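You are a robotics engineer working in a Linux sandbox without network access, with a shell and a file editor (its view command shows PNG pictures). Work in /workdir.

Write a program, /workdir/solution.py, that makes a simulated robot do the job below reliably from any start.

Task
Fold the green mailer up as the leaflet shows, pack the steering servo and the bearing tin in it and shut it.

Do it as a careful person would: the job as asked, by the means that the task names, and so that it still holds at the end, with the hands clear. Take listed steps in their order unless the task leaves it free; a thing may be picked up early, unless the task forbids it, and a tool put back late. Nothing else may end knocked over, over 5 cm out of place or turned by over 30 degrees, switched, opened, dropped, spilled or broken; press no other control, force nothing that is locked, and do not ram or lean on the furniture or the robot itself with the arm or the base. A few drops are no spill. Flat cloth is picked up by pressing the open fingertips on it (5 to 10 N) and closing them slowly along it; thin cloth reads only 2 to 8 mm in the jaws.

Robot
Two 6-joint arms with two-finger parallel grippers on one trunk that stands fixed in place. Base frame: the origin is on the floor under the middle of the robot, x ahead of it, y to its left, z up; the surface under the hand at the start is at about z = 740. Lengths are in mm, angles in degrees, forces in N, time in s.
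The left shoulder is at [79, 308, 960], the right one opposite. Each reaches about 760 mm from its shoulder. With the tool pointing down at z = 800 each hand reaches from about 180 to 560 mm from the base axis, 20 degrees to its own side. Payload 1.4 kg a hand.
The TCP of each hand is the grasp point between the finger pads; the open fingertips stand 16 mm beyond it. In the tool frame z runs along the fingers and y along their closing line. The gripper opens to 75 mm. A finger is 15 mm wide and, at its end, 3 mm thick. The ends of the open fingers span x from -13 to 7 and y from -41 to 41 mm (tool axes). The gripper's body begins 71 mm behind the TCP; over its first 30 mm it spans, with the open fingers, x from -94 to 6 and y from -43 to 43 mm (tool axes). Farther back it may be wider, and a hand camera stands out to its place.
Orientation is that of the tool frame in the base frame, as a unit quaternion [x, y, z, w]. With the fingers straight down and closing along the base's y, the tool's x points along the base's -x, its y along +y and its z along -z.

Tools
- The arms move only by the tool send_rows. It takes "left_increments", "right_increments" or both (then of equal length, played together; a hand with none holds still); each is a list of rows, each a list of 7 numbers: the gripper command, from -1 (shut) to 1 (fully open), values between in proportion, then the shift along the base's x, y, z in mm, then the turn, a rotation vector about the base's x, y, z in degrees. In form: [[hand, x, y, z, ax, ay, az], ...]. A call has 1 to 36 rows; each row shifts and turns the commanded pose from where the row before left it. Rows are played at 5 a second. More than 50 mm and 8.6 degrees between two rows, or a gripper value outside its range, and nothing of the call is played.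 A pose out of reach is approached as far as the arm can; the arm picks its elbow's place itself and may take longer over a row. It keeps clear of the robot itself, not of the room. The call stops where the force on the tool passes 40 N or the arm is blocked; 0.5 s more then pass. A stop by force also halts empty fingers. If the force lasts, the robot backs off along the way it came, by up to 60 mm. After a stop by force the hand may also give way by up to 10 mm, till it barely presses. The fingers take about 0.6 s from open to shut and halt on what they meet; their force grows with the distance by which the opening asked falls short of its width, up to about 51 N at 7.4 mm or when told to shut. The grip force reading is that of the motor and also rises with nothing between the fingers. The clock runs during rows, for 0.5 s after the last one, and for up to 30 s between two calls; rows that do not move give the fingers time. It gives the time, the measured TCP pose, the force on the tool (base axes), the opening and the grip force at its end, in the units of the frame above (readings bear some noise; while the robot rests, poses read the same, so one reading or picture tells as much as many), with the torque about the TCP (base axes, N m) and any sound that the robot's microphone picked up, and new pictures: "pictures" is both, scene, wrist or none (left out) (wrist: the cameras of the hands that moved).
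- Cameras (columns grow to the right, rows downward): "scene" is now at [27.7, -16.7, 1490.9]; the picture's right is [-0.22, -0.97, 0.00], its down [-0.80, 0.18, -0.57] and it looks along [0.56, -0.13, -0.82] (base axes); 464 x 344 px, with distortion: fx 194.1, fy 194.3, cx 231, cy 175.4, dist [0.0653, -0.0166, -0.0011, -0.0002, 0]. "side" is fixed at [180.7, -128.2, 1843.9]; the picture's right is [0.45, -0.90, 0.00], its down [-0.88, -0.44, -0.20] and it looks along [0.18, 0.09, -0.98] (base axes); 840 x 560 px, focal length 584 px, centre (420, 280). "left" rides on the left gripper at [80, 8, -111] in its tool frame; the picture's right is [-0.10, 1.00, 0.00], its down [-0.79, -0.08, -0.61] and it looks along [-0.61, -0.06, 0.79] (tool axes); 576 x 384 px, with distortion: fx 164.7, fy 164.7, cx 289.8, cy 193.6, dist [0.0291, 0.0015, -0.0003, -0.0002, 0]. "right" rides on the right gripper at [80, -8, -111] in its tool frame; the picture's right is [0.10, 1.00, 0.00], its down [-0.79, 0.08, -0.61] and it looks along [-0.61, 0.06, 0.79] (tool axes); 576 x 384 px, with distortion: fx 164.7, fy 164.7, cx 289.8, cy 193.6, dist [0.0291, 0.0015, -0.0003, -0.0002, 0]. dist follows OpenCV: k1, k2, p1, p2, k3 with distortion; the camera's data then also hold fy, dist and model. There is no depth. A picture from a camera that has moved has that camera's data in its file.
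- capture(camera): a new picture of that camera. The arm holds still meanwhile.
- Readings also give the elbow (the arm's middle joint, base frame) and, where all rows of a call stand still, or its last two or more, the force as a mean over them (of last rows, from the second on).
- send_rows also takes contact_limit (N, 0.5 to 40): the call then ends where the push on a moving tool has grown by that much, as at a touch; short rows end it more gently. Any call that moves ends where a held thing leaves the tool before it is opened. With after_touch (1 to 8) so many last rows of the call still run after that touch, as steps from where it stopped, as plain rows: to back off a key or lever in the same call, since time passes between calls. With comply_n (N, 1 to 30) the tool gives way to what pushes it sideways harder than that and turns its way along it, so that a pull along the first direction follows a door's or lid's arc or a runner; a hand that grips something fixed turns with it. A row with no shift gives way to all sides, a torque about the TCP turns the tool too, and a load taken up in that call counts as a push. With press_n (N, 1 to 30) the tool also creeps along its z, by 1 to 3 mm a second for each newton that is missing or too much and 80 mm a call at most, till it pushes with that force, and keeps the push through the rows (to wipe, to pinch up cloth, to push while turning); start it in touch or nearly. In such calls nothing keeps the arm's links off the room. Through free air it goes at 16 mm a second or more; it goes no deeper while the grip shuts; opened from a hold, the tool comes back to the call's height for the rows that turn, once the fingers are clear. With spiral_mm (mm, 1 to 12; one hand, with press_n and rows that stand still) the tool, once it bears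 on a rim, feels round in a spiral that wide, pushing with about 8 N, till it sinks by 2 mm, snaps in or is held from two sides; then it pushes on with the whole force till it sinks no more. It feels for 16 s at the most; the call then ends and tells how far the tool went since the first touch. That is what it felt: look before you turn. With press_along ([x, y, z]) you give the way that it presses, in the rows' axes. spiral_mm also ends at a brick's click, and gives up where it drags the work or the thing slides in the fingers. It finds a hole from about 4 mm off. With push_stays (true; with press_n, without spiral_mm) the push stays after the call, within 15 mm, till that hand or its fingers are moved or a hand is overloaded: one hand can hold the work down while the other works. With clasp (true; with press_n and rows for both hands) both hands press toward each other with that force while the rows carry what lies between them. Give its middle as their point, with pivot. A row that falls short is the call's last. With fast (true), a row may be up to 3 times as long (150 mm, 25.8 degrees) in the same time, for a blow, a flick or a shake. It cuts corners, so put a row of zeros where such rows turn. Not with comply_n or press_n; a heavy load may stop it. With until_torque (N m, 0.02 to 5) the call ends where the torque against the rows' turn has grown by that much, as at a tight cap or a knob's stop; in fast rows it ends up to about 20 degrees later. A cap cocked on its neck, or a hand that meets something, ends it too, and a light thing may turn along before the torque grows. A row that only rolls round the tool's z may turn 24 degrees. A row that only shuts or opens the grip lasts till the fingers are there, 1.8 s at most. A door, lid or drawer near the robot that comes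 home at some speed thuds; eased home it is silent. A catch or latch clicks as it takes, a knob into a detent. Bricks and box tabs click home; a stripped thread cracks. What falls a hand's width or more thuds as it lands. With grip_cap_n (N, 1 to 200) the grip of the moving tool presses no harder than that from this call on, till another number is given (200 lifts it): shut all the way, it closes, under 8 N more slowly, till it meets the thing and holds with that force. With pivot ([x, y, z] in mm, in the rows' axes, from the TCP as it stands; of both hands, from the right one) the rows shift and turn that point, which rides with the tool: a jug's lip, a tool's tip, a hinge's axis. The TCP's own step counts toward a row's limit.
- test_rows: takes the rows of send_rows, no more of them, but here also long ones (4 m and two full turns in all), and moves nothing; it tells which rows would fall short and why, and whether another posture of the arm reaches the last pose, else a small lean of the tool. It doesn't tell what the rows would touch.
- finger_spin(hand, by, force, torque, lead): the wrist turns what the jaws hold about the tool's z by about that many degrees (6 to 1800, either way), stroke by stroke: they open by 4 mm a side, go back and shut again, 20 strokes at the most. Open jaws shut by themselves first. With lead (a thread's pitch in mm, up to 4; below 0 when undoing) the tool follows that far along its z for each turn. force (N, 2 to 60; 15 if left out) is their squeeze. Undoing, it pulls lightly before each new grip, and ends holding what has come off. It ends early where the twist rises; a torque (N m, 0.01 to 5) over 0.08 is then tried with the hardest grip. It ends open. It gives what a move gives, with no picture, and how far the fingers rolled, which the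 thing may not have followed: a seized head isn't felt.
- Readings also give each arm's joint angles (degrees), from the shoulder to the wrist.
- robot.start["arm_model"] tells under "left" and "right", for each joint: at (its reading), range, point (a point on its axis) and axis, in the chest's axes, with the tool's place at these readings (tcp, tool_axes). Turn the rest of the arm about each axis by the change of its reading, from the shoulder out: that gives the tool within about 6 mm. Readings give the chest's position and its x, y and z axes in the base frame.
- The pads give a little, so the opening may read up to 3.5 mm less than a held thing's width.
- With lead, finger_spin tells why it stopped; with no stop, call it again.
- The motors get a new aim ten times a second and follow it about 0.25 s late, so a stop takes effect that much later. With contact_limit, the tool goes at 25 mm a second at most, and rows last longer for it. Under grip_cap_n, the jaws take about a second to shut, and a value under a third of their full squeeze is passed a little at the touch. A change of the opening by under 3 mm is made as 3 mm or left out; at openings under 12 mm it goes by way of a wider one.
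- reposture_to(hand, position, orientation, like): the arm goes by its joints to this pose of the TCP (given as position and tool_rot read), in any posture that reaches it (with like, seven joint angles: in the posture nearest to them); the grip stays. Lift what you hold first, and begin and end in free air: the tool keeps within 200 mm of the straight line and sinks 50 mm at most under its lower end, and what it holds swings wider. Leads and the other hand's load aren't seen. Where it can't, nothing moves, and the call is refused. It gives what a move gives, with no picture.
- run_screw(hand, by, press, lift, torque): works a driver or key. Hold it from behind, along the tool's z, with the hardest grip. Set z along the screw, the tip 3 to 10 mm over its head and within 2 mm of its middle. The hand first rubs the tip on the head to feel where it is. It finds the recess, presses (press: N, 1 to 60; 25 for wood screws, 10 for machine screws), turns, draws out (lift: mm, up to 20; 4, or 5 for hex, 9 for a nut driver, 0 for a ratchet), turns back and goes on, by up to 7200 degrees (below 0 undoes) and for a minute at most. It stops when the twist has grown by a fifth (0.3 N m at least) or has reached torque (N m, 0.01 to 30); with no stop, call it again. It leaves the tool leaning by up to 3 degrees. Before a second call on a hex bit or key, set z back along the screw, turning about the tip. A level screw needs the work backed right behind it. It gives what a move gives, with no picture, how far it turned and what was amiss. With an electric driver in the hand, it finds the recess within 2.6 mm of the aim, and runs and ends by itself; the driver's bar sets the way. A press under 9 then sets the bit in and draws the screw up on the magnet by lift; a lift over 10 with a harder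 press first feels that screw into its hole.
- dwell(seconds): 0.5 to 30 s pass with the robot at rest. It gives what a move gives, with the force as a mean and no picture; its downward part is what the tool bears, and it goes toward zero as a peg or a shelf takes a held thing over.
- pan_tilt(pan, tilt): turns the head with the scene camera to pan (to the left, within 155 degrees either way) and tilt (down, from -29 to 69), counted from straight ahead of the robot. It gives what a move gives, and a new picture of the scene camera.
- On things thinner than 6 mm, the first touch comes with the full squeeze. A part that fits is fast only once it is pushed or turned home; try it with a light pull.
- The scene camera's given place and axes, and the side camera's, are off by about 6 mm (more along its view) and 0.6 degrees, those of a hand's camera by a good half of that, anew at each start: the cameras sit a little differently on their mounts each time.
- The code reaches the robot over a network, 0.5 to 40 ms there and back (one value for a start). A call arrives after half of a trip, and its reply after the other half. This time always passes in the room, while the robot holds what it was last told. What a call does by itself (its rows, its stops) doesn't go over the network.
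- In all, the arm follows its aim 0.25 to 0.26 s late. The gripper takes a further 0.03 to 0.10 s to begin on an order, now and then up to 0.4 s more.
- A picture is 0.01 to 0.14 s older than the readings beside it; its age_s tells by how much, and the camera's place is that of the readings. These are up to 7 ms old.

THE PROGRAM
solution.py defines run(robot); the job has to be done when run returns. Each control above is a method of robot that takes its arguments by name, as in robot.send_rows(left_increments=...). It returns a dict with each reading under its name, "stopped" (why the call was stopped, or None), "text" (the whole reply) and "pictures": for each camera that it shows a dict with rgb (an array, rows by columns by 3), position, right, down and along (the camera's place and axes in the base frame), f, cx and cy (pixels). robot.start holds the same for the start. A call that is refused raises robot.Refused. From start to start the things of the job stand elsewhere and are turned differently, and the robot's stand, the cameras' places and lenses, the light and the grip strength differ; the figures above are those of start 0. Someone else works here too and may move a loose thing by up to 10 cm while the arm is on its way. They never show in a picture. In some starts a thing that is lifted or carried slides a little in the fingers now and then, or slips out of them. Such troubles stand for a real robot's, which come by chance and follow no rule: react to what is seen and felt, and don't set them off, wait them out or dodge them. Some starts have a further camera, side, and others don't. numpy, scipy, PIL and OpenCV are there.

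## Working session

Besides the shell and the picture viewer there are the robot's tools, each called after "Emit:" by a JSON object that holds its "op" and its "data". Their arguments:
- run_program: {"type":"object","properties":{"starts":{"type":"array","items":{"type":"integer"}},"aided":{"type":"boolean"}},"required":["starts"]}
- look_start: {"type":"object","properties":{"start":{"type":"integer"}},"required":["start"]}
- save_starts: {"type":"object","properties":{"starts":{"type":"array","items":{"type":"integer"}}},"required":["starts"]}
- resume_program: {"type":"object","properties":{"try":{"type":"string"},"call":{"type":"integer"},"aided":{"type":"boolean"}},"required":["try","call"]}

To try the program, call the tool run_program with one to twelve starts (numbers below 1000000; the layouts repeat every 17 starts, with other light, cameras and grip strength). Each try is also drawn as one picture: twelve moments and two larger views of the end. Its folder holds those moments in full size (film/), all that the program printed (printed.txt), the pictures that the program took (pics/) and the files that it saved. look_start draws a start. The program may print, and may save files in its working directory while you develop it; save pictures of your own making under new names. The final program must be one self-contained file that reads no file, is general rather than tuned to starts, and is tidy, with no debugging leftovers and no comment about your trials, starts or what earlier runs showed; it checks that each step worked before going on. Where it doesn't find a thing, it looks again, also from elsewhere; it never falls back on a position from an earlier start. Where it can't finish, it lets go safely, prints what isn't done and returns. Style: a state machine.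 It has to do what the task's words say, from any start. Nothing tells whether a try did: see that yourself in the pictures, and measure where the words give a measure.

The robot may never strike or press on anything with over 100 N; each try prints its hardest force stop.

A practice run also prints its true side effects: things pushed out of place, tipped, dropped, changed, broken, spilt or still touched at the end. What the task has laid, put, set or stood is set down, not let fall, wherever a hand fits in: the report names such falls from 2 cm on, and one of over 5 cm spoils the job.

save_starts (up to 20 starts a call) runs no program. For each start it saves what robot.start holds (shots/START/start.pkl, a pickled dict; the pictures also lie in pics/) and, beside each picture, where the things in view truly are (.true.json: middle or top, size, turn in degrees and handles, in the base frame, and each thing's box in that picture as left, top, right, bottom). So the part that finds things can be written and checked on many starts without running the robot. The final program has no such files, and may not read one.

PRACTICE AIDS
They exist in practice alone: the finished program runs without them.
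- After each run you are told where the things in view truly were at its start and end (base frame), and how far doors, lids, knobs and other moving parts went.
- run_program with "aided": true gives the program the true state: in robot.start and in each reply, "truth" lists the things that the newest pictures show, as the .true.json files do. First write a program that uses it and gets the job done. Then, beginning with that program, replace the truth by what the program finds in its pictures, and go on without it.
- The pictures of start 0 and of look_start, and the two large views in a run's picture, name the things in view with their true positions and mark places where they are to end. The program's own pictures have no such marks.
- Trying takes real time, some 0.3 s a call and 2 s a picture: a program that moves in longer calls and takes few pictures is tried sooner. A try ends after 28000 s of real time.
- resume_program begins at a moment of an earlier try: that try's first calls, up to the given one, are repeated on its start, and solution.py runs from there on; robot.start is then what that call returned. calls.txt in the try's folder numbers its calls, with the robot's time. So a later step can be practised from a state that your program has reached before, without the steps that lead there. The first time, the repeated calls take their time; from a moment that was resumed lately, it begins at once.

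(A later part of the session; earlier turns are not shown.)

```bash
cd /workdir && ls -la . src dev runs && wc -l src/*.py dev/*.py
```

```text
.:
total 84
drwxr-xr-x  9 agent agent  4096 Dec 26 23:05 .
drwxr-xr-x 22 root  root   4096 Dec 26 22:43 ..
drwxr-xr-x  2 agent agent  4096 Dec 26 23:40 dev
drwxr-xr-x  2 agent agent  4096 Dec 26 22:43 pics
drwxr-xr-x 17 agent agent  4096 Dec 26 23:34 runs
drwxr-xr-x 19 agent agent  4096 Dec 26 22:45 shots
-rw-r--r--  1 agent agent 38133 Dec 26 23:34 solution.py
drwxr-xr-x  2 agent agent  4096 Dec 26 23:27 src
drwxr-xr-x  3 agent agent  4096 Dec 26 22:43 start0
drwxr-xr-x  2 agent agent  4096 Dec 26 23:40 tmp

dev:
total 88
drwxr-xr-x 2 agent agent 4096 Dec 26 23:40 .
drwxr-xr-x 9 agent agent 4096 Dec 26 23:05 ..
-rw-r--r-- 1 agent agent  666 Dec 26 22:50 cam.py
-rw-r--r-- 1 agent agent 1093 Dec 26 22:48 e1.py
-rw-r--r-- 1 agent agent  837 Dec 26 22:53 e2.py
-rw-r--r-- 1 agent agent  728 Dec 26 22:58 e3.py
-rw-r--r-- 1 agent agent 1163 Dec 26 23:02 e4.py
-rw-r--r-- 1 agent agent 1360 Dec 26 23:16 e5.py
-rw-r--r-- 1 agent agent 5433 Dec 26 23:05 fit0.py
-rw-r--r-- 1 agent agent 2260 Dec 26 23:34 geo.py
-rw-r--r-- 1 agent agent 2935 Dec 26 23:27 harness.py
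-rw-r--r-- 1 agent agent 2849 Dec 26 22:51 kin.py
-rw-r--r-- 1 agent agent 4499 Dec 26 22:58 lib0.py
-rw-r--r-- 1 agent agent  429 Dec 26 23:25 load.py
-rw-r--r-- 1 agent agent  567 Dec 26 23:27 mk.py
-rw-r--r-- 1 agent agent  943 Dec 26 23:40 plan.py
-rw-r--r-- 1 agent agent 1204 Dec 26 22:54 sheet.py
-rw-r--r-- 1 agent agent  817 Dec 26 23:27 x1.py
-rw-r--r-- 1 agent agent 1560 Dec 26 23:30 x2.py
-rw-r--r-- 1 agent agent 1684 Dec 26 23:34 x3.py

runs:
total 68
drwxr-xr-x 17 agent agent 4096 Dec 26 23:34 .
drwxr-xr-x  9 agent agent 4096 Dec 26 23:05 ..
drwxr-xr-x  4 agent agent 4096 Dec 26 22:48 002_start12
drwxr-xr-x  4 agent agent 4096 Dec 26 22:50 003_start12
drwxr-xr-x  4 agent agent 4096 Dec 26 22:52 004_start15
drwxr-xr-x  4 agent agent 4096 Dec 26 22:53 005_start15
drwxr-xr-x  4 agent agent 4096 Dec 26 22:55 006_start15
drwxr-xr-x  4 agent agent 4096 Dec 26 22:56 007_start15
drwxr-xr-x  4 agent agent 4096 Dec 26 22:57 008_start15
drwxr-xr-x  4 agent agent 4096 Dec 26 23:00 009_start15
drwxr-xr-x  4 agent agent 4096 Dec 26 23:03 010_start15
drwxr-xr-x  4 agent agent 4096 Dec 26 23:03 010_start4
drwxr-xr-x  4 agent agent 4096 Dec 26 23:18 011_start15
drwxr-xr-x  4 agent agent 4096 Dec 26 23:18 011_start4
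drwxr-xr-x  4 agent agent 4096 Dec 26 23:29 012_start15
drwxr-xr-x  4 agent agent 4096 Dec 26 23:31 013_start15
drwxr-xr-x  4 agent agent 4096 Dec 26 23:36 014_start15

src:
total 48
drwxr-xr-x 2 agent agent  4096 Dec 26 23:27 .
drwxr-xr-x 9 agent agent  4096 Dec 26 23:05 ..
-rw-r--r-- 1 agent agent  1115 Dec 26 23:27 a_base.py
-rw-r--r-- 1 agent agent  3985 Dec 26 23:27 b_card.py
-rw-r--r-- 1 agent agent  5459 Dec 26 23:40 c_arm.py
-rw-r--r-- 1 agent agent 10164 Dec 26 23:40 d_sight.py
-rw-r--r-- 1 agent agent  8136 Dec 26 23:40 e_rig.py
-rw-r--r-- 1 agent agent  2658 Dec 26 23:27 g_job.py
   49 src/a_base.py
  100 src/b_card.py
  107 src/c_arm.py
  184 src/d_sight.py
  177 src/e_rig.py
   58 src/g_job.py
   12 dev/cam.py
   21 dev/e1.py
   15 dev/e2.py
   12 dev/e3.py
   24 dev/e4.py
   30 dev/e5.py
   80 dev/fit0.py
   35 dev/geo.py
   52 dev/harness.py
   27 dev/kin.py
   82 dev/lib0.py
    9 dev/load.py
    8 dev/mk.py
   14 dev/plan.py
   24 dev/sheet.py
   13 dev/x1.py
   26 dev/x2.py
   24 dev/x3.py
 1183 total
```

```bash
cd /workdir && cat src/a_base.py src/b_card.py src/c_arm.py
```

```text
from typing import NamedTuple

import cv2
import numpy as np
from numpy.linalg import norm
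from scipy.optimize import least_squares
from scipy.spatial.transform import Rotation

HANDS = ("left", "right")
EX, EY, EZ = np.eye(3)
FIELD = ((0, 900), (-750, 750))  # the part of the room that is searched, in x and y


def vec(*values):
    return np.array(values, float)


def unit(v):
    return np.asarray(v, float) / norm(v)


def skew(v):
    return np.array([[0, -v[2], v[1]], [v[2], 0, -v[0]], [-v[1], v[0], 0]])


def turn(axis, degrees):
    k, a = skew(unit(axis)), np.radians(degrees)
    return np.eye(3) + np.sin(a) * k + (1 - np.cos(a)) * k @ k


def from_rotvec(degrees):
    return Rotation.from_rotvec(np.radians(degrees)).as_matrix()


def to_rotvec(matrix):
    return np.degrees(Rotation.from_matrix(matrix).as_rotvec())


def wrap(degrees):
    return (degrees + 180) % 360 - 180


def frame(z, x):
    """Tool axes with the fingers along z and the camera's side toward x."""
    z = unit(z)
    x = unit(np.asarray(x, float) - z * np.dot(x, z))
    return np.column_stack([x, np.cross(z, x), z])


# ------------------------------------------------------------------ the mailer
# Its own frame: x along the base to the right, y toward the lid, z up from the table.

CARD = 3.0


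def mirrored(half):
    return half + [(-x, y) for x, y in reversed(half)]


def build_panels():
    """name: (parent, point on the crease, crease axis, outline in the flat blank)"""
    corner = [(52.5 + 22 * np.cos(a), 248.5 + 22 * np.sin(a)) for a in np.radians([0, 22, 45, 68, 90])]
    notch = [(10.5, -113), (9.1, -107.8), (5.2, -103.9)]
    panels = {
        "base": (None, (0, 0), EX, mirrored([(90.7, -54), (90.7, 54)])),
        "front": ("base", (0, -54), -EX, mirrored([(0.1, -102.5)] + notch[::-1] + [(87.4, -113), (87.4, -54)])),
        "back": ("base", (0, 54), EX, mirrored([(87.4, 54), (87.4, 113)])),
        "lid": ("back", (0, 113), EX, mirrored([(79.2, 113), (79.2, 217.5)])),
        "tuck": ("lid", (0, 217.5), EX, mirrored([(74.5, 217.5)] + corner)),
    }
    ear = [(87.4, 57), (133, 57), (137, 61), (137, 96), (112, 110), (87.4, 111)]
    wing = [(79.2, 116), (90, 118), (102, 125.5), (115, 139), (129, 160), (129, 193), (79.2, 210.5)]
    for s, side in ((1, "R"), (-1, "L")):
        parts = {
            "outer": ("base", 90.7, [(90.7, -54.5), (149.9, -54.5), (149.9, 54.5), (90.7, 54.5)]),
            "top": ("outer" + side, 149.9, [(149.9, -51), (156.6, -51), (156.6, 51), (149.9, 51)]),
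            "inner": ("top" + side, 156.6, [(156.6, -51), (214, -48), (214, 48), (156.6, 51)]),
            "front_ear": ("front", 87.4, [(x, -y) for x, y in reversed(ear)]),
            "back_ear": ("back", 87.4, ear),
            "wing": ("lid", 79.2, wing),
        }
        for name, (parent, x, outline) in parts.items():
            panels[name + side] = (parent, (s * x, 0), -s * EY, [(s * a, b) for a, b in outline[::s]])
    return panels


PANELS = build_panels()
NAMES = list(PANELS)
CREASES = NAMES[1:]


def lineage(name):
    return [] if name == "base" else lineage(PANELS[name][0]) + [name]


def sample_outline(outline, pitch):
    """Points along an outline and the direction of the edge at each."""
    points, tangents = [], []
    for a, b in zip(outline, outline[1:] + outline[:1]):
        a, b = vec(*a, 0), vec(*b, 0)
        n = max(1, round(norm(b - a) / pitch))
        points += [a + (b - a) * (i + 0.5) / n for i in range(n)]
        tangents += [unit(b - a)] * n
    return np.array(points), np.array(tangents)


def fine_outline(outline):
    points = []
    for a, b in zip(outline, outline[1:] + outline[:1]):
        n = int(np.hypot(b[0] - a[0], b[1] - a[1]) // 25) + 1
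        points += list(np.linspace(vec(*a, 0), vec(*b, 0), n, endpoint=False))
    return np.array(points)


EDGES = {name: sample_outline(panel[3], 4.0) for name, panel in PANELS.items()}
OUTLINES = {name: fine_outline(panel[3]) for name, panel in PANELS.items()}


class Mailer:
    """Where the mailer lies and how far each crease is folded."""

    def __init__(self, origin, yaw, angles=None):
        self.origin, self.yaw = np.array(origin, float), float(yaw)
        self.angles = dict(angles or dict.fromkeys(CREASES, 0.0))

    def copy(self, **angles):
        return Mailer(self.origin, self.yaw, {**self.angles, **angles})

    @property
    def axes(self):
        return turn(EZ, self.yaw)

    def to_world(self, point):
        return np.asarray(point, float) @ self.axes.T + self.origin

    def to_own(self, point):
        return (np.asarray(point, float) - self.origin) @ self.axes

    def placements(self):
        """For each panel the rotation and shift that take the flat blank to the world."""
        placed = {"base": (self.axes, self.origin)}
        for name in CREASES:
            parent, point, axis, _ = PANELS[name]
            rot, shift = placed[parent]
            fold, pivot = turn(axis, self.angles[name]), vec(*point, CARD / 2)
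            placed[name] = (rot @ fold, shift + rot @ (pivot - fold @ pivot))
        return placed


# ------------------------------------------------------------------ the arms

JOINTS = [0, 1, 3, 4, 5, 6]
SOFTNESS = np.degrees(1 / vec(80, 80, 80, 15, 15, 10))  # degrees that a motor gives for each N m
FLEX = vec(0.04, 0.04, 0.04, 0.6, 0.5, 0.6)  # and the joint beyond the motor
DEADBAND = vec(0.37, 1.05, 0.86, 0.95, 0.92, 0.72)  # degrees that a joint trails by friction
BACKLASH = vec(0.2, 0.08, 0.04, 0.07, 0.07, 0.09)
TIP = vec(-1, 0, 16)  # midway between the fingertips, in the tool frame

# How an arm truly stands: joint offsets, sag of joints 2, 4 and 5, shift and tilt of the
# shoulder, shift and turn of the hand's camera. What is expected, and how far it may be off.
ERRORS_EXPECTED = vec(*[0] * 6, 0.07, 0.35, -0.45, 0, 0, 0, 0, -0.2, *[0] * 6)
ERRORS_SPREAD = vec(1, 1, 1, 4, 3, 4, 0.03, 0.2, 0.2, 20, 4, 4, 0.15, 0.2, 3, 3, 3, 0.3, 0.3, 0.3)


def turns(axis, degrees):
    k, a = skew(axis), np.radians(degrees)[:, None, None]
    return np.eye(3) + np.sin(a) * k + (1 - np.cos(a)) * (k @ k)


class Arm:
    """Kinematics of one arm. Joint angles come as rows; poses are those of TIP."""

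    def __init__(self, hand, start):
        model, chest = start["arm_model"][hand], vec(*start["chest position"])
        self.hand = hand
        self.at = vec(*model["at"])[JOINTS]
        self.limits = np.array(model["range"])[JOINTS]
        self.points = np.array(model["point"])[JOINTS] + chest
        self.axes = [unit(a) for a in np.array(model["axis"])[JOINTS]]
        self.tool = Rotation.from_matrix(np.transpose(model["tool_axes"])).as_matrix()
        self.tip = model["tcp"] + chest + self.tool @ TIP
        tip, axes = self.read_pose(start)
        camera = View(start["pictures"][hand])
        self.mount = axes.T @ (camera.position - tip), axes.T @ camera.axes
        self.errors = ERRORS_EXPECTED.copy()

    def read_pose(self, reply):
        axes = Rotation.from_quat(reply[self.hand + "_tool_rot"]).as_matrix()
        return reply[self.hand + "_position"] + axes @ TIP, axes

    def chain(self, q):
        """Tip, tool axes, and each joint's place and axis for an arm without errors."""
        rot, shift = np.tile(np.eye(3), (len(q), 1, 1)), np.zeros((len(q), 3))
        places, axes = [], []
        for point, axis, angle in zip(self.points, self.axes, (q - self.at).T):
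            places.append(rot @ point + shift)
            axes.append(rot @ axis)
            rot = rot @ turns(axis, angle)
            shift = places[-1] - rot @ point
        return rot @ self.tip + shift, rot @ self.tool, np.stack(places, 1), np.stack(axes, 1)

    def unchain(self, tips, tools):
        """Joint angles for poses of an arm without errors, and the room left to the joints' ends."""
        q = np.tile(vec(0, 35, 85, 55, 90, 0), (len(tips), 1))
        out = tips - 150 * tools[:, :, 2] - self.points[0]
        q[:, 0] = np.degrees(np.arctan2(out[:, 1], out[:, 0])) * self.axes[0][2]
        for _ in range(60):
            tip, tool, places, axes = self.chain(q)
            miss = np.hstack([tips - tip, 200 * np.radians(to_rotvec(tools @ tool.transpose(0, 2, 1)))])
            if abs(miss).max() < 0.01:
                break
            jac = np.concatenate([np.cross(axes, tip[:, None] - places), 200 * axes], 2)
            normal = jac @ jac.transpose(0, 2, 1) + 25 * np.eye(6)
            step = np.degrees(np.linalg.solve(normal, jac @ miss[..., None]))[..., 0]
            q += step / np.maximum(1, abs(step).max(1, keepdims=True) / 20)
        q[:, 5] = wrap(q[:, 5])
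        room = np.minimum(q - self.limits[:, 0], self.limits[:, 1] - q).min(1)
        return q, np.where(abs(miss).max(1) < 0.5, room, -99)

    def sag(self, q):
        tip, tool, places, axes = self.chain(q)
        middles = np.concatenate([(places[:, 1:5] + places[:, 2:]) / 2, (tip + tool @ vec(-40, 0, -106))[:, None]], 1)
        weights = vec(1.5, 1, 0.45, 0.4, 0.7)[:, None] * -9.81e-3 * EZ
        bent = np.zeros_like(q)
        for j, give in zip((1, 3, 4), self.errors[6:9]):
            moment = np.cross(middles[:, j - 1:] - places[:, j, None], weights[j - 1:]).sum(1)
            bent[:, j] = give * (moment * axes[:, j]).sum(1)
        return bent

    def shoulder(self):
        tilt = from_rotvec([*self.errors[12:14], 0])
        return tilt, self.errors[9:12] + self.points[0] - tilt @ self.points[0]

    def pose(self, q):
        """Where the hand truly is at these motor angles."""
        tip, tool, _, _ = self.chain(q + self.errors[:6] + self.sag(q))
        tilt, shift = self.shoulder()
        return tip @ tilt.T + shift, tilt @ tool

    def camera(self, q):
        tip, tool = self.pose(q)
        return tip + tool @ (self.mount[0] + self.errors[14:17]), tool @ from_rotvec(self.errors[17:]) @ self.mount[1]

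    def solve(self, tips, tools):
        """Motor angles that truly put the hand at these poses, and the room left to the joints' ends."""
        tilt, shift = self.shoulder()
        q, room = self.unchain((np.array(tips) - shift) @ tilt, tilt.T @ np.array(tools))
        q = q - self.errors[:6] - self.sag(q)
        return q, np.where(room > -99, np.minimum(q - self.limits[:, 0], self.limits[:, 1] - q).min(1), room)

    def torques(self, q, forces):
        """What each joint has to exert, in N m, for the tip to push with these forces."""
        tip, _, places, axes = self.chain(q)
        return (np.cross(axes, tip[:, None] - places) @ forces[..., None])[..., 0] / 1000
```

```bash
cd /workdir && cat src/d_sight.py src/e_rig.py
```

```text
# ------------------------------------------------------------------ seeing

class View:
    """A picture with its camera."""

    def __init__(self, picture):
        self.position = np.array(picture["position"], float)
        self.axes = Rotation.from_matrix(np.transpose([picture[k] for k in ("right", "down", "along")])).as_matrix()
        self.focal = vec(picture["f"], picture.get("fy", picture["f"]))
        self.centre = vec(picture["cx"], picture["cy"])
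        self.dist = np.array(picture.get("dist", np.zeros(5)), float)
        self.rgb = picture["rgb"].astype(np.float32)
        self.size = vec(*self.rgb.shape[1::-1])
        soft = cv2.GaussianBlur(self.rgb, (0, 0), 0.8)
        total = soft.sum(-1) + 25
        self.green = (soft[..., 1] - soft[..., 0]) / total
        self.warm = (soft[..., 0] - soft[..., 2]) / total
        self.red = self.rgb[..., 0].copy()

    def project(self, points):
        own = (points - self.position) @ self.axes
        flat = own[..., :2] / np.maximum(own[..., 2:], 5)
        r2 = np.minimum((flat * flat).sum(-1, keepdims=True), 6)
        k1, k2, p1, p2, _ = self.dist
        bent = flat * (1 + k1 * r2 + k2 * r2 * r2 + 2 * (flat @ vec(p2, p1))[..., None]) + r2 * vec(p2, p1)
        return np.clip(bent * self.focal + self.centre, -4000, 4000)

    def shows(self, points, margin=3):
        pixels = self.project(points)
        own = (points - self.position) @ self.axes
        inside = ((pixels > margin) & (pixels < self.size - 1 - margin)).all(-1)
        return inside & (own[..., 2] > 20) & (np.hypot(own[..., 0], own[..., 1]) < 2.2 * own[..., 2])

    def gradient(self, points, normals):
        """Pixels that each point's image moves along its normal for a millimetre along x, y and z."""
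        here = self.project(points)
        return np.stack([((self.project(points + 0.1 * e) - here) * normals).sum(1) * 10 for e in np.eye(3)], 1)


def sample(image, pixels):
    return cv2.remap(image, pixels.astype(np.float32), None, cv2.INTER_LINEAR, borderValue=0)


def cover(mailer, view):
    """The pixels that the mailer covers, at twice the picture's size."""
    mask = np.zeros((int(view.size[1] * 2), int(view.size[0] * 2)), np.uint8)
    for name, (rot, shift) in mailer.placements().items():
        faces = [view.project((OUTLINES[name] + z * EZ) @ rot.T + shift) for z in (0, CARD)]
        a, b = [np.round((face * 2 + 0.5) * 8).astype(np.int32) for face in faces]
        for polygon in [a, b, *np.stack([a, np.roll(a, 1, 0), np.roll(b, 1, 0), b], 1)]:
            cv2.fillPoly(mask, [polygon], 255, shift=3)
    return mask


def silhouette(mailer, view):
    """Points on the mailer's outline in the picture: panel, place, pixel and outward normal."""
    mask, found = cover(mailer, view), []
    for index, (name, (rot, shift)) in enumerate(mailer.placements().items()):
        points, tangents = EDGES[name]
        low, tangents = points @ rot.T + shift, tangents @ rot.T
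        high = low + CARD * rot[:, 2]
        at_low, at_high = view.project(low), view.project(high)
        normals = (view.project(low + 0.5 * tangents) - at_low)[:, ::-1] * [1, -1]
        normals /= norm(normals, axis=1, keepdims=True) + 1e-9
        outward = view.project(low + 0.5 * np.cross(tangents, rot[:, 2])) - at_low
        normals *= np.sign((outward * normals).sum(1, keepdims=True))
        upper = ((at_high - at_low) * normals).sum(1, keepdims=True) > 0
        places, pixels = np.where(upper, high, low), np.where(upper, at_high, at_low)
        beyond = pixels[:, None] + normals[:, None] * vec(1.2, 2.5, 4)[:, None]
        keep = view.shows(places) & (sample(mask, beyond * 2 + 0.5) < 60).all(1)
        found.append((np.full(keep.sum(), index), places[keep], pixels[keep], normals[keep]))
    return [np.concatenate(part) for part in zip(*found)]


def find_outline(view, pixels, normals, reach):
    """How far along each normal green card gives way to the table, and whether it does."""
    steps = np.arange(-reach - 3, reach + 3.01, 0.5)
    line = pixels[:, None] + normals[:, None] * steps[:, None]
    green, warm, red = [sample(image, line) for image in (view.green, view.warm, view.red)]
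    card, table = green > 0.025, (green < 0) & (warm > 0.05)
    c = np.arange(6, len(steps) - 6)
    rise = red[:, c + 1] - red[:, c - 1]
    edge = (card[:, c - 6] | card[:, c - 4]) & table[:, c + 4] & table[:, c + 6]
    edge &= (rise >= np.roll(rise, 1, 1)) & (rise >= np.roll(rise, -1, 1))
    edge &= (rise > 0.2 * (red[:, c + 5] - red[:, c - 5])) & (red[:, c + 5] > 1.25 * red[:, c - 5])
    nearest = c[np.where(edge, abs(steps[c]), 1e3).argmin(1)]
    window = red[np.arange(len(pixels))[:, None], nearest[:, None] + np.arange(-5, 6)]
    dark, light = window[:, :2].mean(1, keepdims=True), window[:, -2:].mean(1, keepdims=True)
    share = np.clip((window[:, 2:-2] - dark) / np.maximum(light - dark, 1), 0, 1)
    return steps[nearest] + 1.75 - 0.5 * share.sum(1), edge.any(1)


def robust_step(jacobian, misses, scale, spread, drift):
    """A Gauss-Newton step that discounts outliers. The unknowns are already drift from their expected values."""
    prior, step = np.diag(1 / spread**2), np.zeros(len(spread))
    for widen in (3, 1, 1, 1, 1):
        weights = 0.25 / (scale**2 + ((misses - jacobian @ step) / widen) ** 2)
        information = jacobian.T @ (jacobian * weights[:, None]) + prior
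        step = np.linalg.solve(information, jacobian.T @ (weights * misses) - prior @ drift)
    return step, information


def place_camera(mailer, view, reaches):
    """Moves the view's camera till the mailer's outline fits. Gives the fit's covariance, or None."""
    position, axes, drift = view.position, view.axes, np.zeros(7)
    for reach in reaches:
        _, places, pixels, normals = silhouette(mailer, view)
        if len(places) < 60:
            return None
        misses, seen = find_outline(view, pixels, normals, reach)
        places, misses = places[seen], misses[seen] - drift[6]
        gradient = view.gradient(places, normals[seen])
        jacobian = np.hstack([-gradient, -np.radians(np.cross(places - view.position, gradient)), np.ones((len(places), 1))])
        step, information = robust_step(jacobian, misses, max(0.5, reach / 6), vec(15, 15, 15, 4, 4, 4, 0.3), drift)
        drift += step
        view.position, view.axes = position + drift[:3], from_rotvec(drift[3:6]) @ axes
    if (abs(misses - jacobian @ step) < 0.7).sum() < max(100, 0.7 * len(misses)):
        return None
    return np.linalg.inv(information)[:6, :6]


def levers(mailer, panels, places, creases):
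    """How each place moves with the mailer's x, y and yaw and with each of these creases."""
    placed = mailer.placements()
    moves = [np.broadcast_to(EX, places.shape), np.broadcast_to(EY, places.shape), np.radians(np.cross(EZ, places - mailer.origin))]
    for name in creases:
        rot, shift = placed[name]
        _, point, axis, _ = PANELS[name]
        carried = np.array([name in lineage(other) for other in NAMES])[panels]
        moves.append(np.radians(np.cross(rot @ axis, places - rot @ vec(*point, CARD / 2) - shift)) * carried[:, None])
    return np.stack(moves, 2)


def track(mailer, views, creases=(), reaches=(20, 14, 10, 6, 4, 3, 3)):
    """Fits the mailer's place and the angles of these creases to the views."""
    own = 3 + len(creases)
    spread = np.concatenate([vec(15, 15, 6), np.full(len(creases), 15.0)] + [vec(0.7, 0.7, 0.7, 0.15, 0.15, 0.15, 0.3)] * len(views))
    drift, fitted = np.zeros(len(spread)), mailer
    for reach in reaches:
        blocks, all_misses = [], []
        for i, view in enumerate(views):
            panels, places, pixels, normals = silhouette(fitted, view)
            if not len(places):
                continue
            misses, seen = find_outline(view, pixels, normals, reach)
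            panels, places, gradient = panels[seen], places[seen], view.gradient(places[seen], normals[seen])
            block, camera = np.zeros((len(places), len(spread))), slice(own + 7 * i, own + 7 * i + 7)
            block[:, :own] = (gradient[:, None] @ levers(fitted, panels, places, creases))[:, 0]
            block[:, camera] = np.hstack([-gradient, -np.radians(np.cross(places - view.position, gradient)), np.ones((len(places), 1))])
            blocks.append(block)
            all_misses.append(misses[seen] - block[:, camera] @ drift[camera])
        step, information = robust_step(np.vstack(blocks), np.concatenate(all_misses), max(0.5, reach / 6), spread, drift)
        drift += step
        fitted = Mailer(mailer.origin + vec(*drift[:2], 0), mailer.yaw + drift[2], mailer.angles)
        for name, change in zip(creases, drift[3:]):
            fitted.angles[name] += change
    return fitted


def top_view(view, image, height, pitch):
    """The image laid out on the level plane at that height: rows along x, columns along y."""
    grid = np.stack(np.meshgrid(np.arange(*FIELD[0], pitch), np.arange(*FIELD[1], pitch), [height], indexing="ij"), -1)[:, :, 0]
    pixels = np.where(view.shows(grid, 0)[..., None], view.project(grid), -9)
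    return sample(image, pixels)


def find_blank(view, table):
    """The flat blank's rough place, and the share of it that shows green."""
    pitch, half = 5, 62
    evidence = (view.green > 0.025).astype(np.float32) - ((view.green < 0) & (view.warm > 0.05))
    plan = np.pad(top_view(view, evidence, table + CARD, pitch), half)
    best = (-np.inf,)
    for yaw in range(-180, 180, 3):
        shape = np.zeros((2 * half + 1,) * 2, np.uint8)
        for outline in OUTLINES.values():
            cells = (outline @ turn(EZ, yaw).T)[:, 1::-1] / pitch + half
            cv2.fillPoly(shape, [np.round(cells * 8).astype(np.int32)], 1, shift=3)
        pattern = (2.0 * shape - cv2.dilate(shape, np.ones((7, 7)))).astype(np.float32)
        _, score, _, (column, row) = cv2.minMaxLoc(cv2.matchTemplate(plan, pattern, cv2.TM_CCORR))
        best = max(best, (score / abs(pattern).sum(), yaw, row, column))
    score, yaw, row, column = best
    return Mailer([FIELD[0][0] + row * pitch, FIELD[1][0] + column * pitch, table], yaw), score


# ------------------------------------------------------------------ moving

class Trouble(Exception):
    """A step went wrong; the hands have to get clear and the scene be looked at anew."""


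class Way(NamedTuple):
    """A waypoint of TIP. What is left out stays as it was; push is the force that the tip is to exert."""
    tip: object = None
    tool: object = None
    opening: object = None
    push: object = None
    rows: object = None


class Hand(Arm):
    """An arm with what it was last told. Commands lead the aim by the joints' friction and by the push."""

    def __init__(self, hand, start):
        super().__init__(hand, start)
        self.side = 1 if hand == "left" else -1
        self.usual_lead = np.zeros(6)
        self.opening = start[hand + "_gripper_width"]
        self.restart(start)

    def restart(self, reply):
        self.sent = self.read_pose(reply)
        self.heading, self.lead, self.push = np.zeros(6), np.zeros(6), np.zeros(3)
        self.read(reply)
        self.aim = self.motors.copy()

    def read(self, reply):
        tip, tool = self.read_pose(reply)
        self.motors = self.unchain(tip[None], tool[None])[0][0]
        self.width, self.force = reply[self.hand + "_gripper_width"], vec(*reply[self.hand + "_wrist_force"])

    @property
    def angles(self):
        return self.motors - BACKLASH * self.heading - FLEX * self.torques(self.motors[None], self.push[None])[0]

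    def now(self):
        return [part[0] for part in self.pose(self.angles[None])]

    def aimed(self):
        return [part[0] for part in self.pose(self.aim[None])]

    def reaches(self, ways, room=2):
        return self.solve([w.tip for w in ways], [w.tool for w in ways])[1].min() > room

    def trace(self, ways, pace, swing):
        """Joint angles, opening and push for each row of a way through these waypoints."""
        (tip, tool), opening, push, steps = self.aimed(), self.opening, self.push, []
        for way in ways:
            shift = np.zeros(3) if way.tip is None else way.tip - tip
            twist = np.zeros(3) if way.tool is None else to_rotvec(way.tool @ tool.T)
            widen = 0 if way.opening is None else way.opening - opening
            press = np.zeros(3) if way.push is None else way.push - push
            rows = way.rows or int(max(norm(shift) / pace, norm(twist) / swing, abs(widen) / 25, norm(press) / 5)) + 1
            for share in np.arange(1, rows + 1) / rows:
                steps.append((tip + share * shift, from_rotvec(share * twist) @ tool, opening + share * widen, push + share * press))
            tip, tool, opening, push = steps[-1]
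        tips, tools, openings, pushes = map(np.array, zip(*steps))
        q, room = self.solve(tips, tools)
        if room.min() < 0:
            raise Trouble(f"the {self.hand} hand can't reach {tips[room.argmin()].round()}")
        return q, openings, pushes

    def command(self, q, openings, pushes):
        """Rows for send_rows that take the joints along q."""
        leads = []
        for target in q:
            travel = target - self.aim
            self.heading = np.clip(self.heading + travel / 0.2, -1, 1)
            self.lead = self.usual_lead + (self.lead - self.usual_lead) * np.exp(-abs(travel) / 3)
            self.aim = target
            leads.append(self.lead + (DEADBAND + BACKLASH) * self.heading)
        commanded = np.clip(q + leads + (SOFTNESS + FLEX) * self.torques(q, pushes), self.limits[:, 0] + 0.7, self.limits[:, 1] - 0.7)
        rows = []
        for tip, tool, opening in zip(*self.chain(commanded)[:2], openings):
            shift = tip - self.sent[0] - (tool - self.sent[1]) @ TIP
            rows.append([opening / 37.5 - 1, *shift, *to_rotvec(tool @ self.sent[1].T)])
            self.sent = tip, tool
        self.opening, self.push = openings[-1], pushes[-1]
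        return np.array(rows)

    def mend(self):
        """Changes the leads so that each joint makes up what it lacks of its aim."""
        lack = self.aim - self.angles
        lacking = abs(lack) > 0.07
        onward = lacking & (np.sign(lack) * self.heading > 0.9)
        self.usual_lead += 0.15 * lack * (abs(self.heading) > 0.9)
        self.lead += lack * np.where(onward, 1, 0.4 * lacking)
        self.heading = np.where(lacking, np.sign(lack), self.heading)


class Rig:
    """Both hands and the cameras."""

    def __init__(self, robot):
        self.robot = robot
        self.hands = {name: Hand(name, robot.start) for name in HANDS}

    def take(self, reply):
        for hand in self.hands.values():
            hand.read(reply)
        short = [value for key, value in reply.items() if "out of reach" in key]
        if reply["stopped"] or short:
            for hand in self.hands.values():
                hand.restart(reply)
            raise Trouble(reply["stopped"] or short[0])

    def move(self, paths, pace=30, swing=7, **options):
        """Takes each hand of paths through its waypoints, at so many millimetres and degrees a row."""
        traces = {hand: hand.trace(ways, pace, swing) for hand, ways in paths.items()}
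        count = max(len(q) for q, _, _ in traces.values())
        rows = np.array([hand.command(*[np.concatenate([part, part[[-1] * (count - len(part))]]) for part in trace])
                         for hand, trace in traces.items()])
        splits = np.maximum(norm(rows[..., 1:4], axis=2) / 49, norm(rows[..., 4:], axis=2) / 8.4).max(0).astype(int) + 1
        rows[..., 1:] /= splits[:, None]
        rows = np.repeat(rows, splits, 1)
        for first in range(0, rows.shape[1], 36):
            parts = {hand.hand + "_increments": part[first:first + 36].tolist() for hand, part in zip(traces, rows)}
            self.take(self.robot.send_rows(**parts, **options))

    def settle(self, hands, within=1.5):
        """Brings hands that are in free air right onto their aims."""
        self.move({hand: [Way(rows=1)] for hand in hands})
        for _ in range(4):
            off = [hand for hand in hands if norm(hand.now()[0] - hand.aimed()[0]) > within]
            if not off:
                return
            for hand in off:
                hand.mend()
            self.move({hand: [Way(rows=2)] for hand in off})

    def wait(self, seconds):
        self.take(self.robot.dwell(seconds=seconds))

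    def look(self, hand):
        view = View(self.robot.capture(camera=hand.hand)["pictures"][hand.hand])
        view.position, view.axes = [part[0] for part in hand.camera(hand.angles[None])]
        return view

    def survey(self):
        return View(self.robot.capture(camera="scene")["pictures"]["scene"])


def calibrate(hands, sightings, mailer):
    """Fits the arms' errors and the blank's place to sightings: hand, joint angles, view and covariance.

    Each sighting's camera was fitted to the blank as it lies in mailer. Gives the blank and the typical miss."""
    size = len(ERRORS_EXPECTED)
    slack = np.diag(vec(0.5, 0.5, 0.5, 0.1, 0.1, 0.1) ** 2)
    groups = []
    for hand in hands:
        own = [s for s in sightings if s[0] is hand]
        if own:
            groups.append((hand, np.array([s[1] for s in own]), mailer.to_own([s[2].position for s in own]),
                           mailer.axes.T @ np.array([s[2].axes for s in own]),
                           np.array([np.linalg.inv(np.linalg.cholesky(s[3] + slack)) for s in own])))

    def moved(x):
        return Mailer(mailer.origin + x[-4:-1] * vec(10, 10, 1), mailer.yaw + 1.5 * x[-1])

    def misses(x):
        blank, parts = moved(x), []
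        for i, (hand, q, positions, axes, whiten) in enumerate(groups):
            hand.errors = ERRORS_EXPECTED + ERRORS_SPREAD * x[i * size:(i + 1) * size]
            position, rot = hand.camera(q)
            miss = np.hstack([blank.to_world(positions) - position, to_rotvec(blank.axes @ axes @ rot.transpose(0, 2, 1))])
            parts.append((whiten @ miss[..., None]).ravel())
        return np.concatenate(parts + [x])

    x = least_squares(misses, np.zeros(len(groups) * size + 4), method="lm", xtol=1e-4).x
    return moved(x), np.sqrt(np.mean(misses(x)[:-len(x)] ** 2))
```

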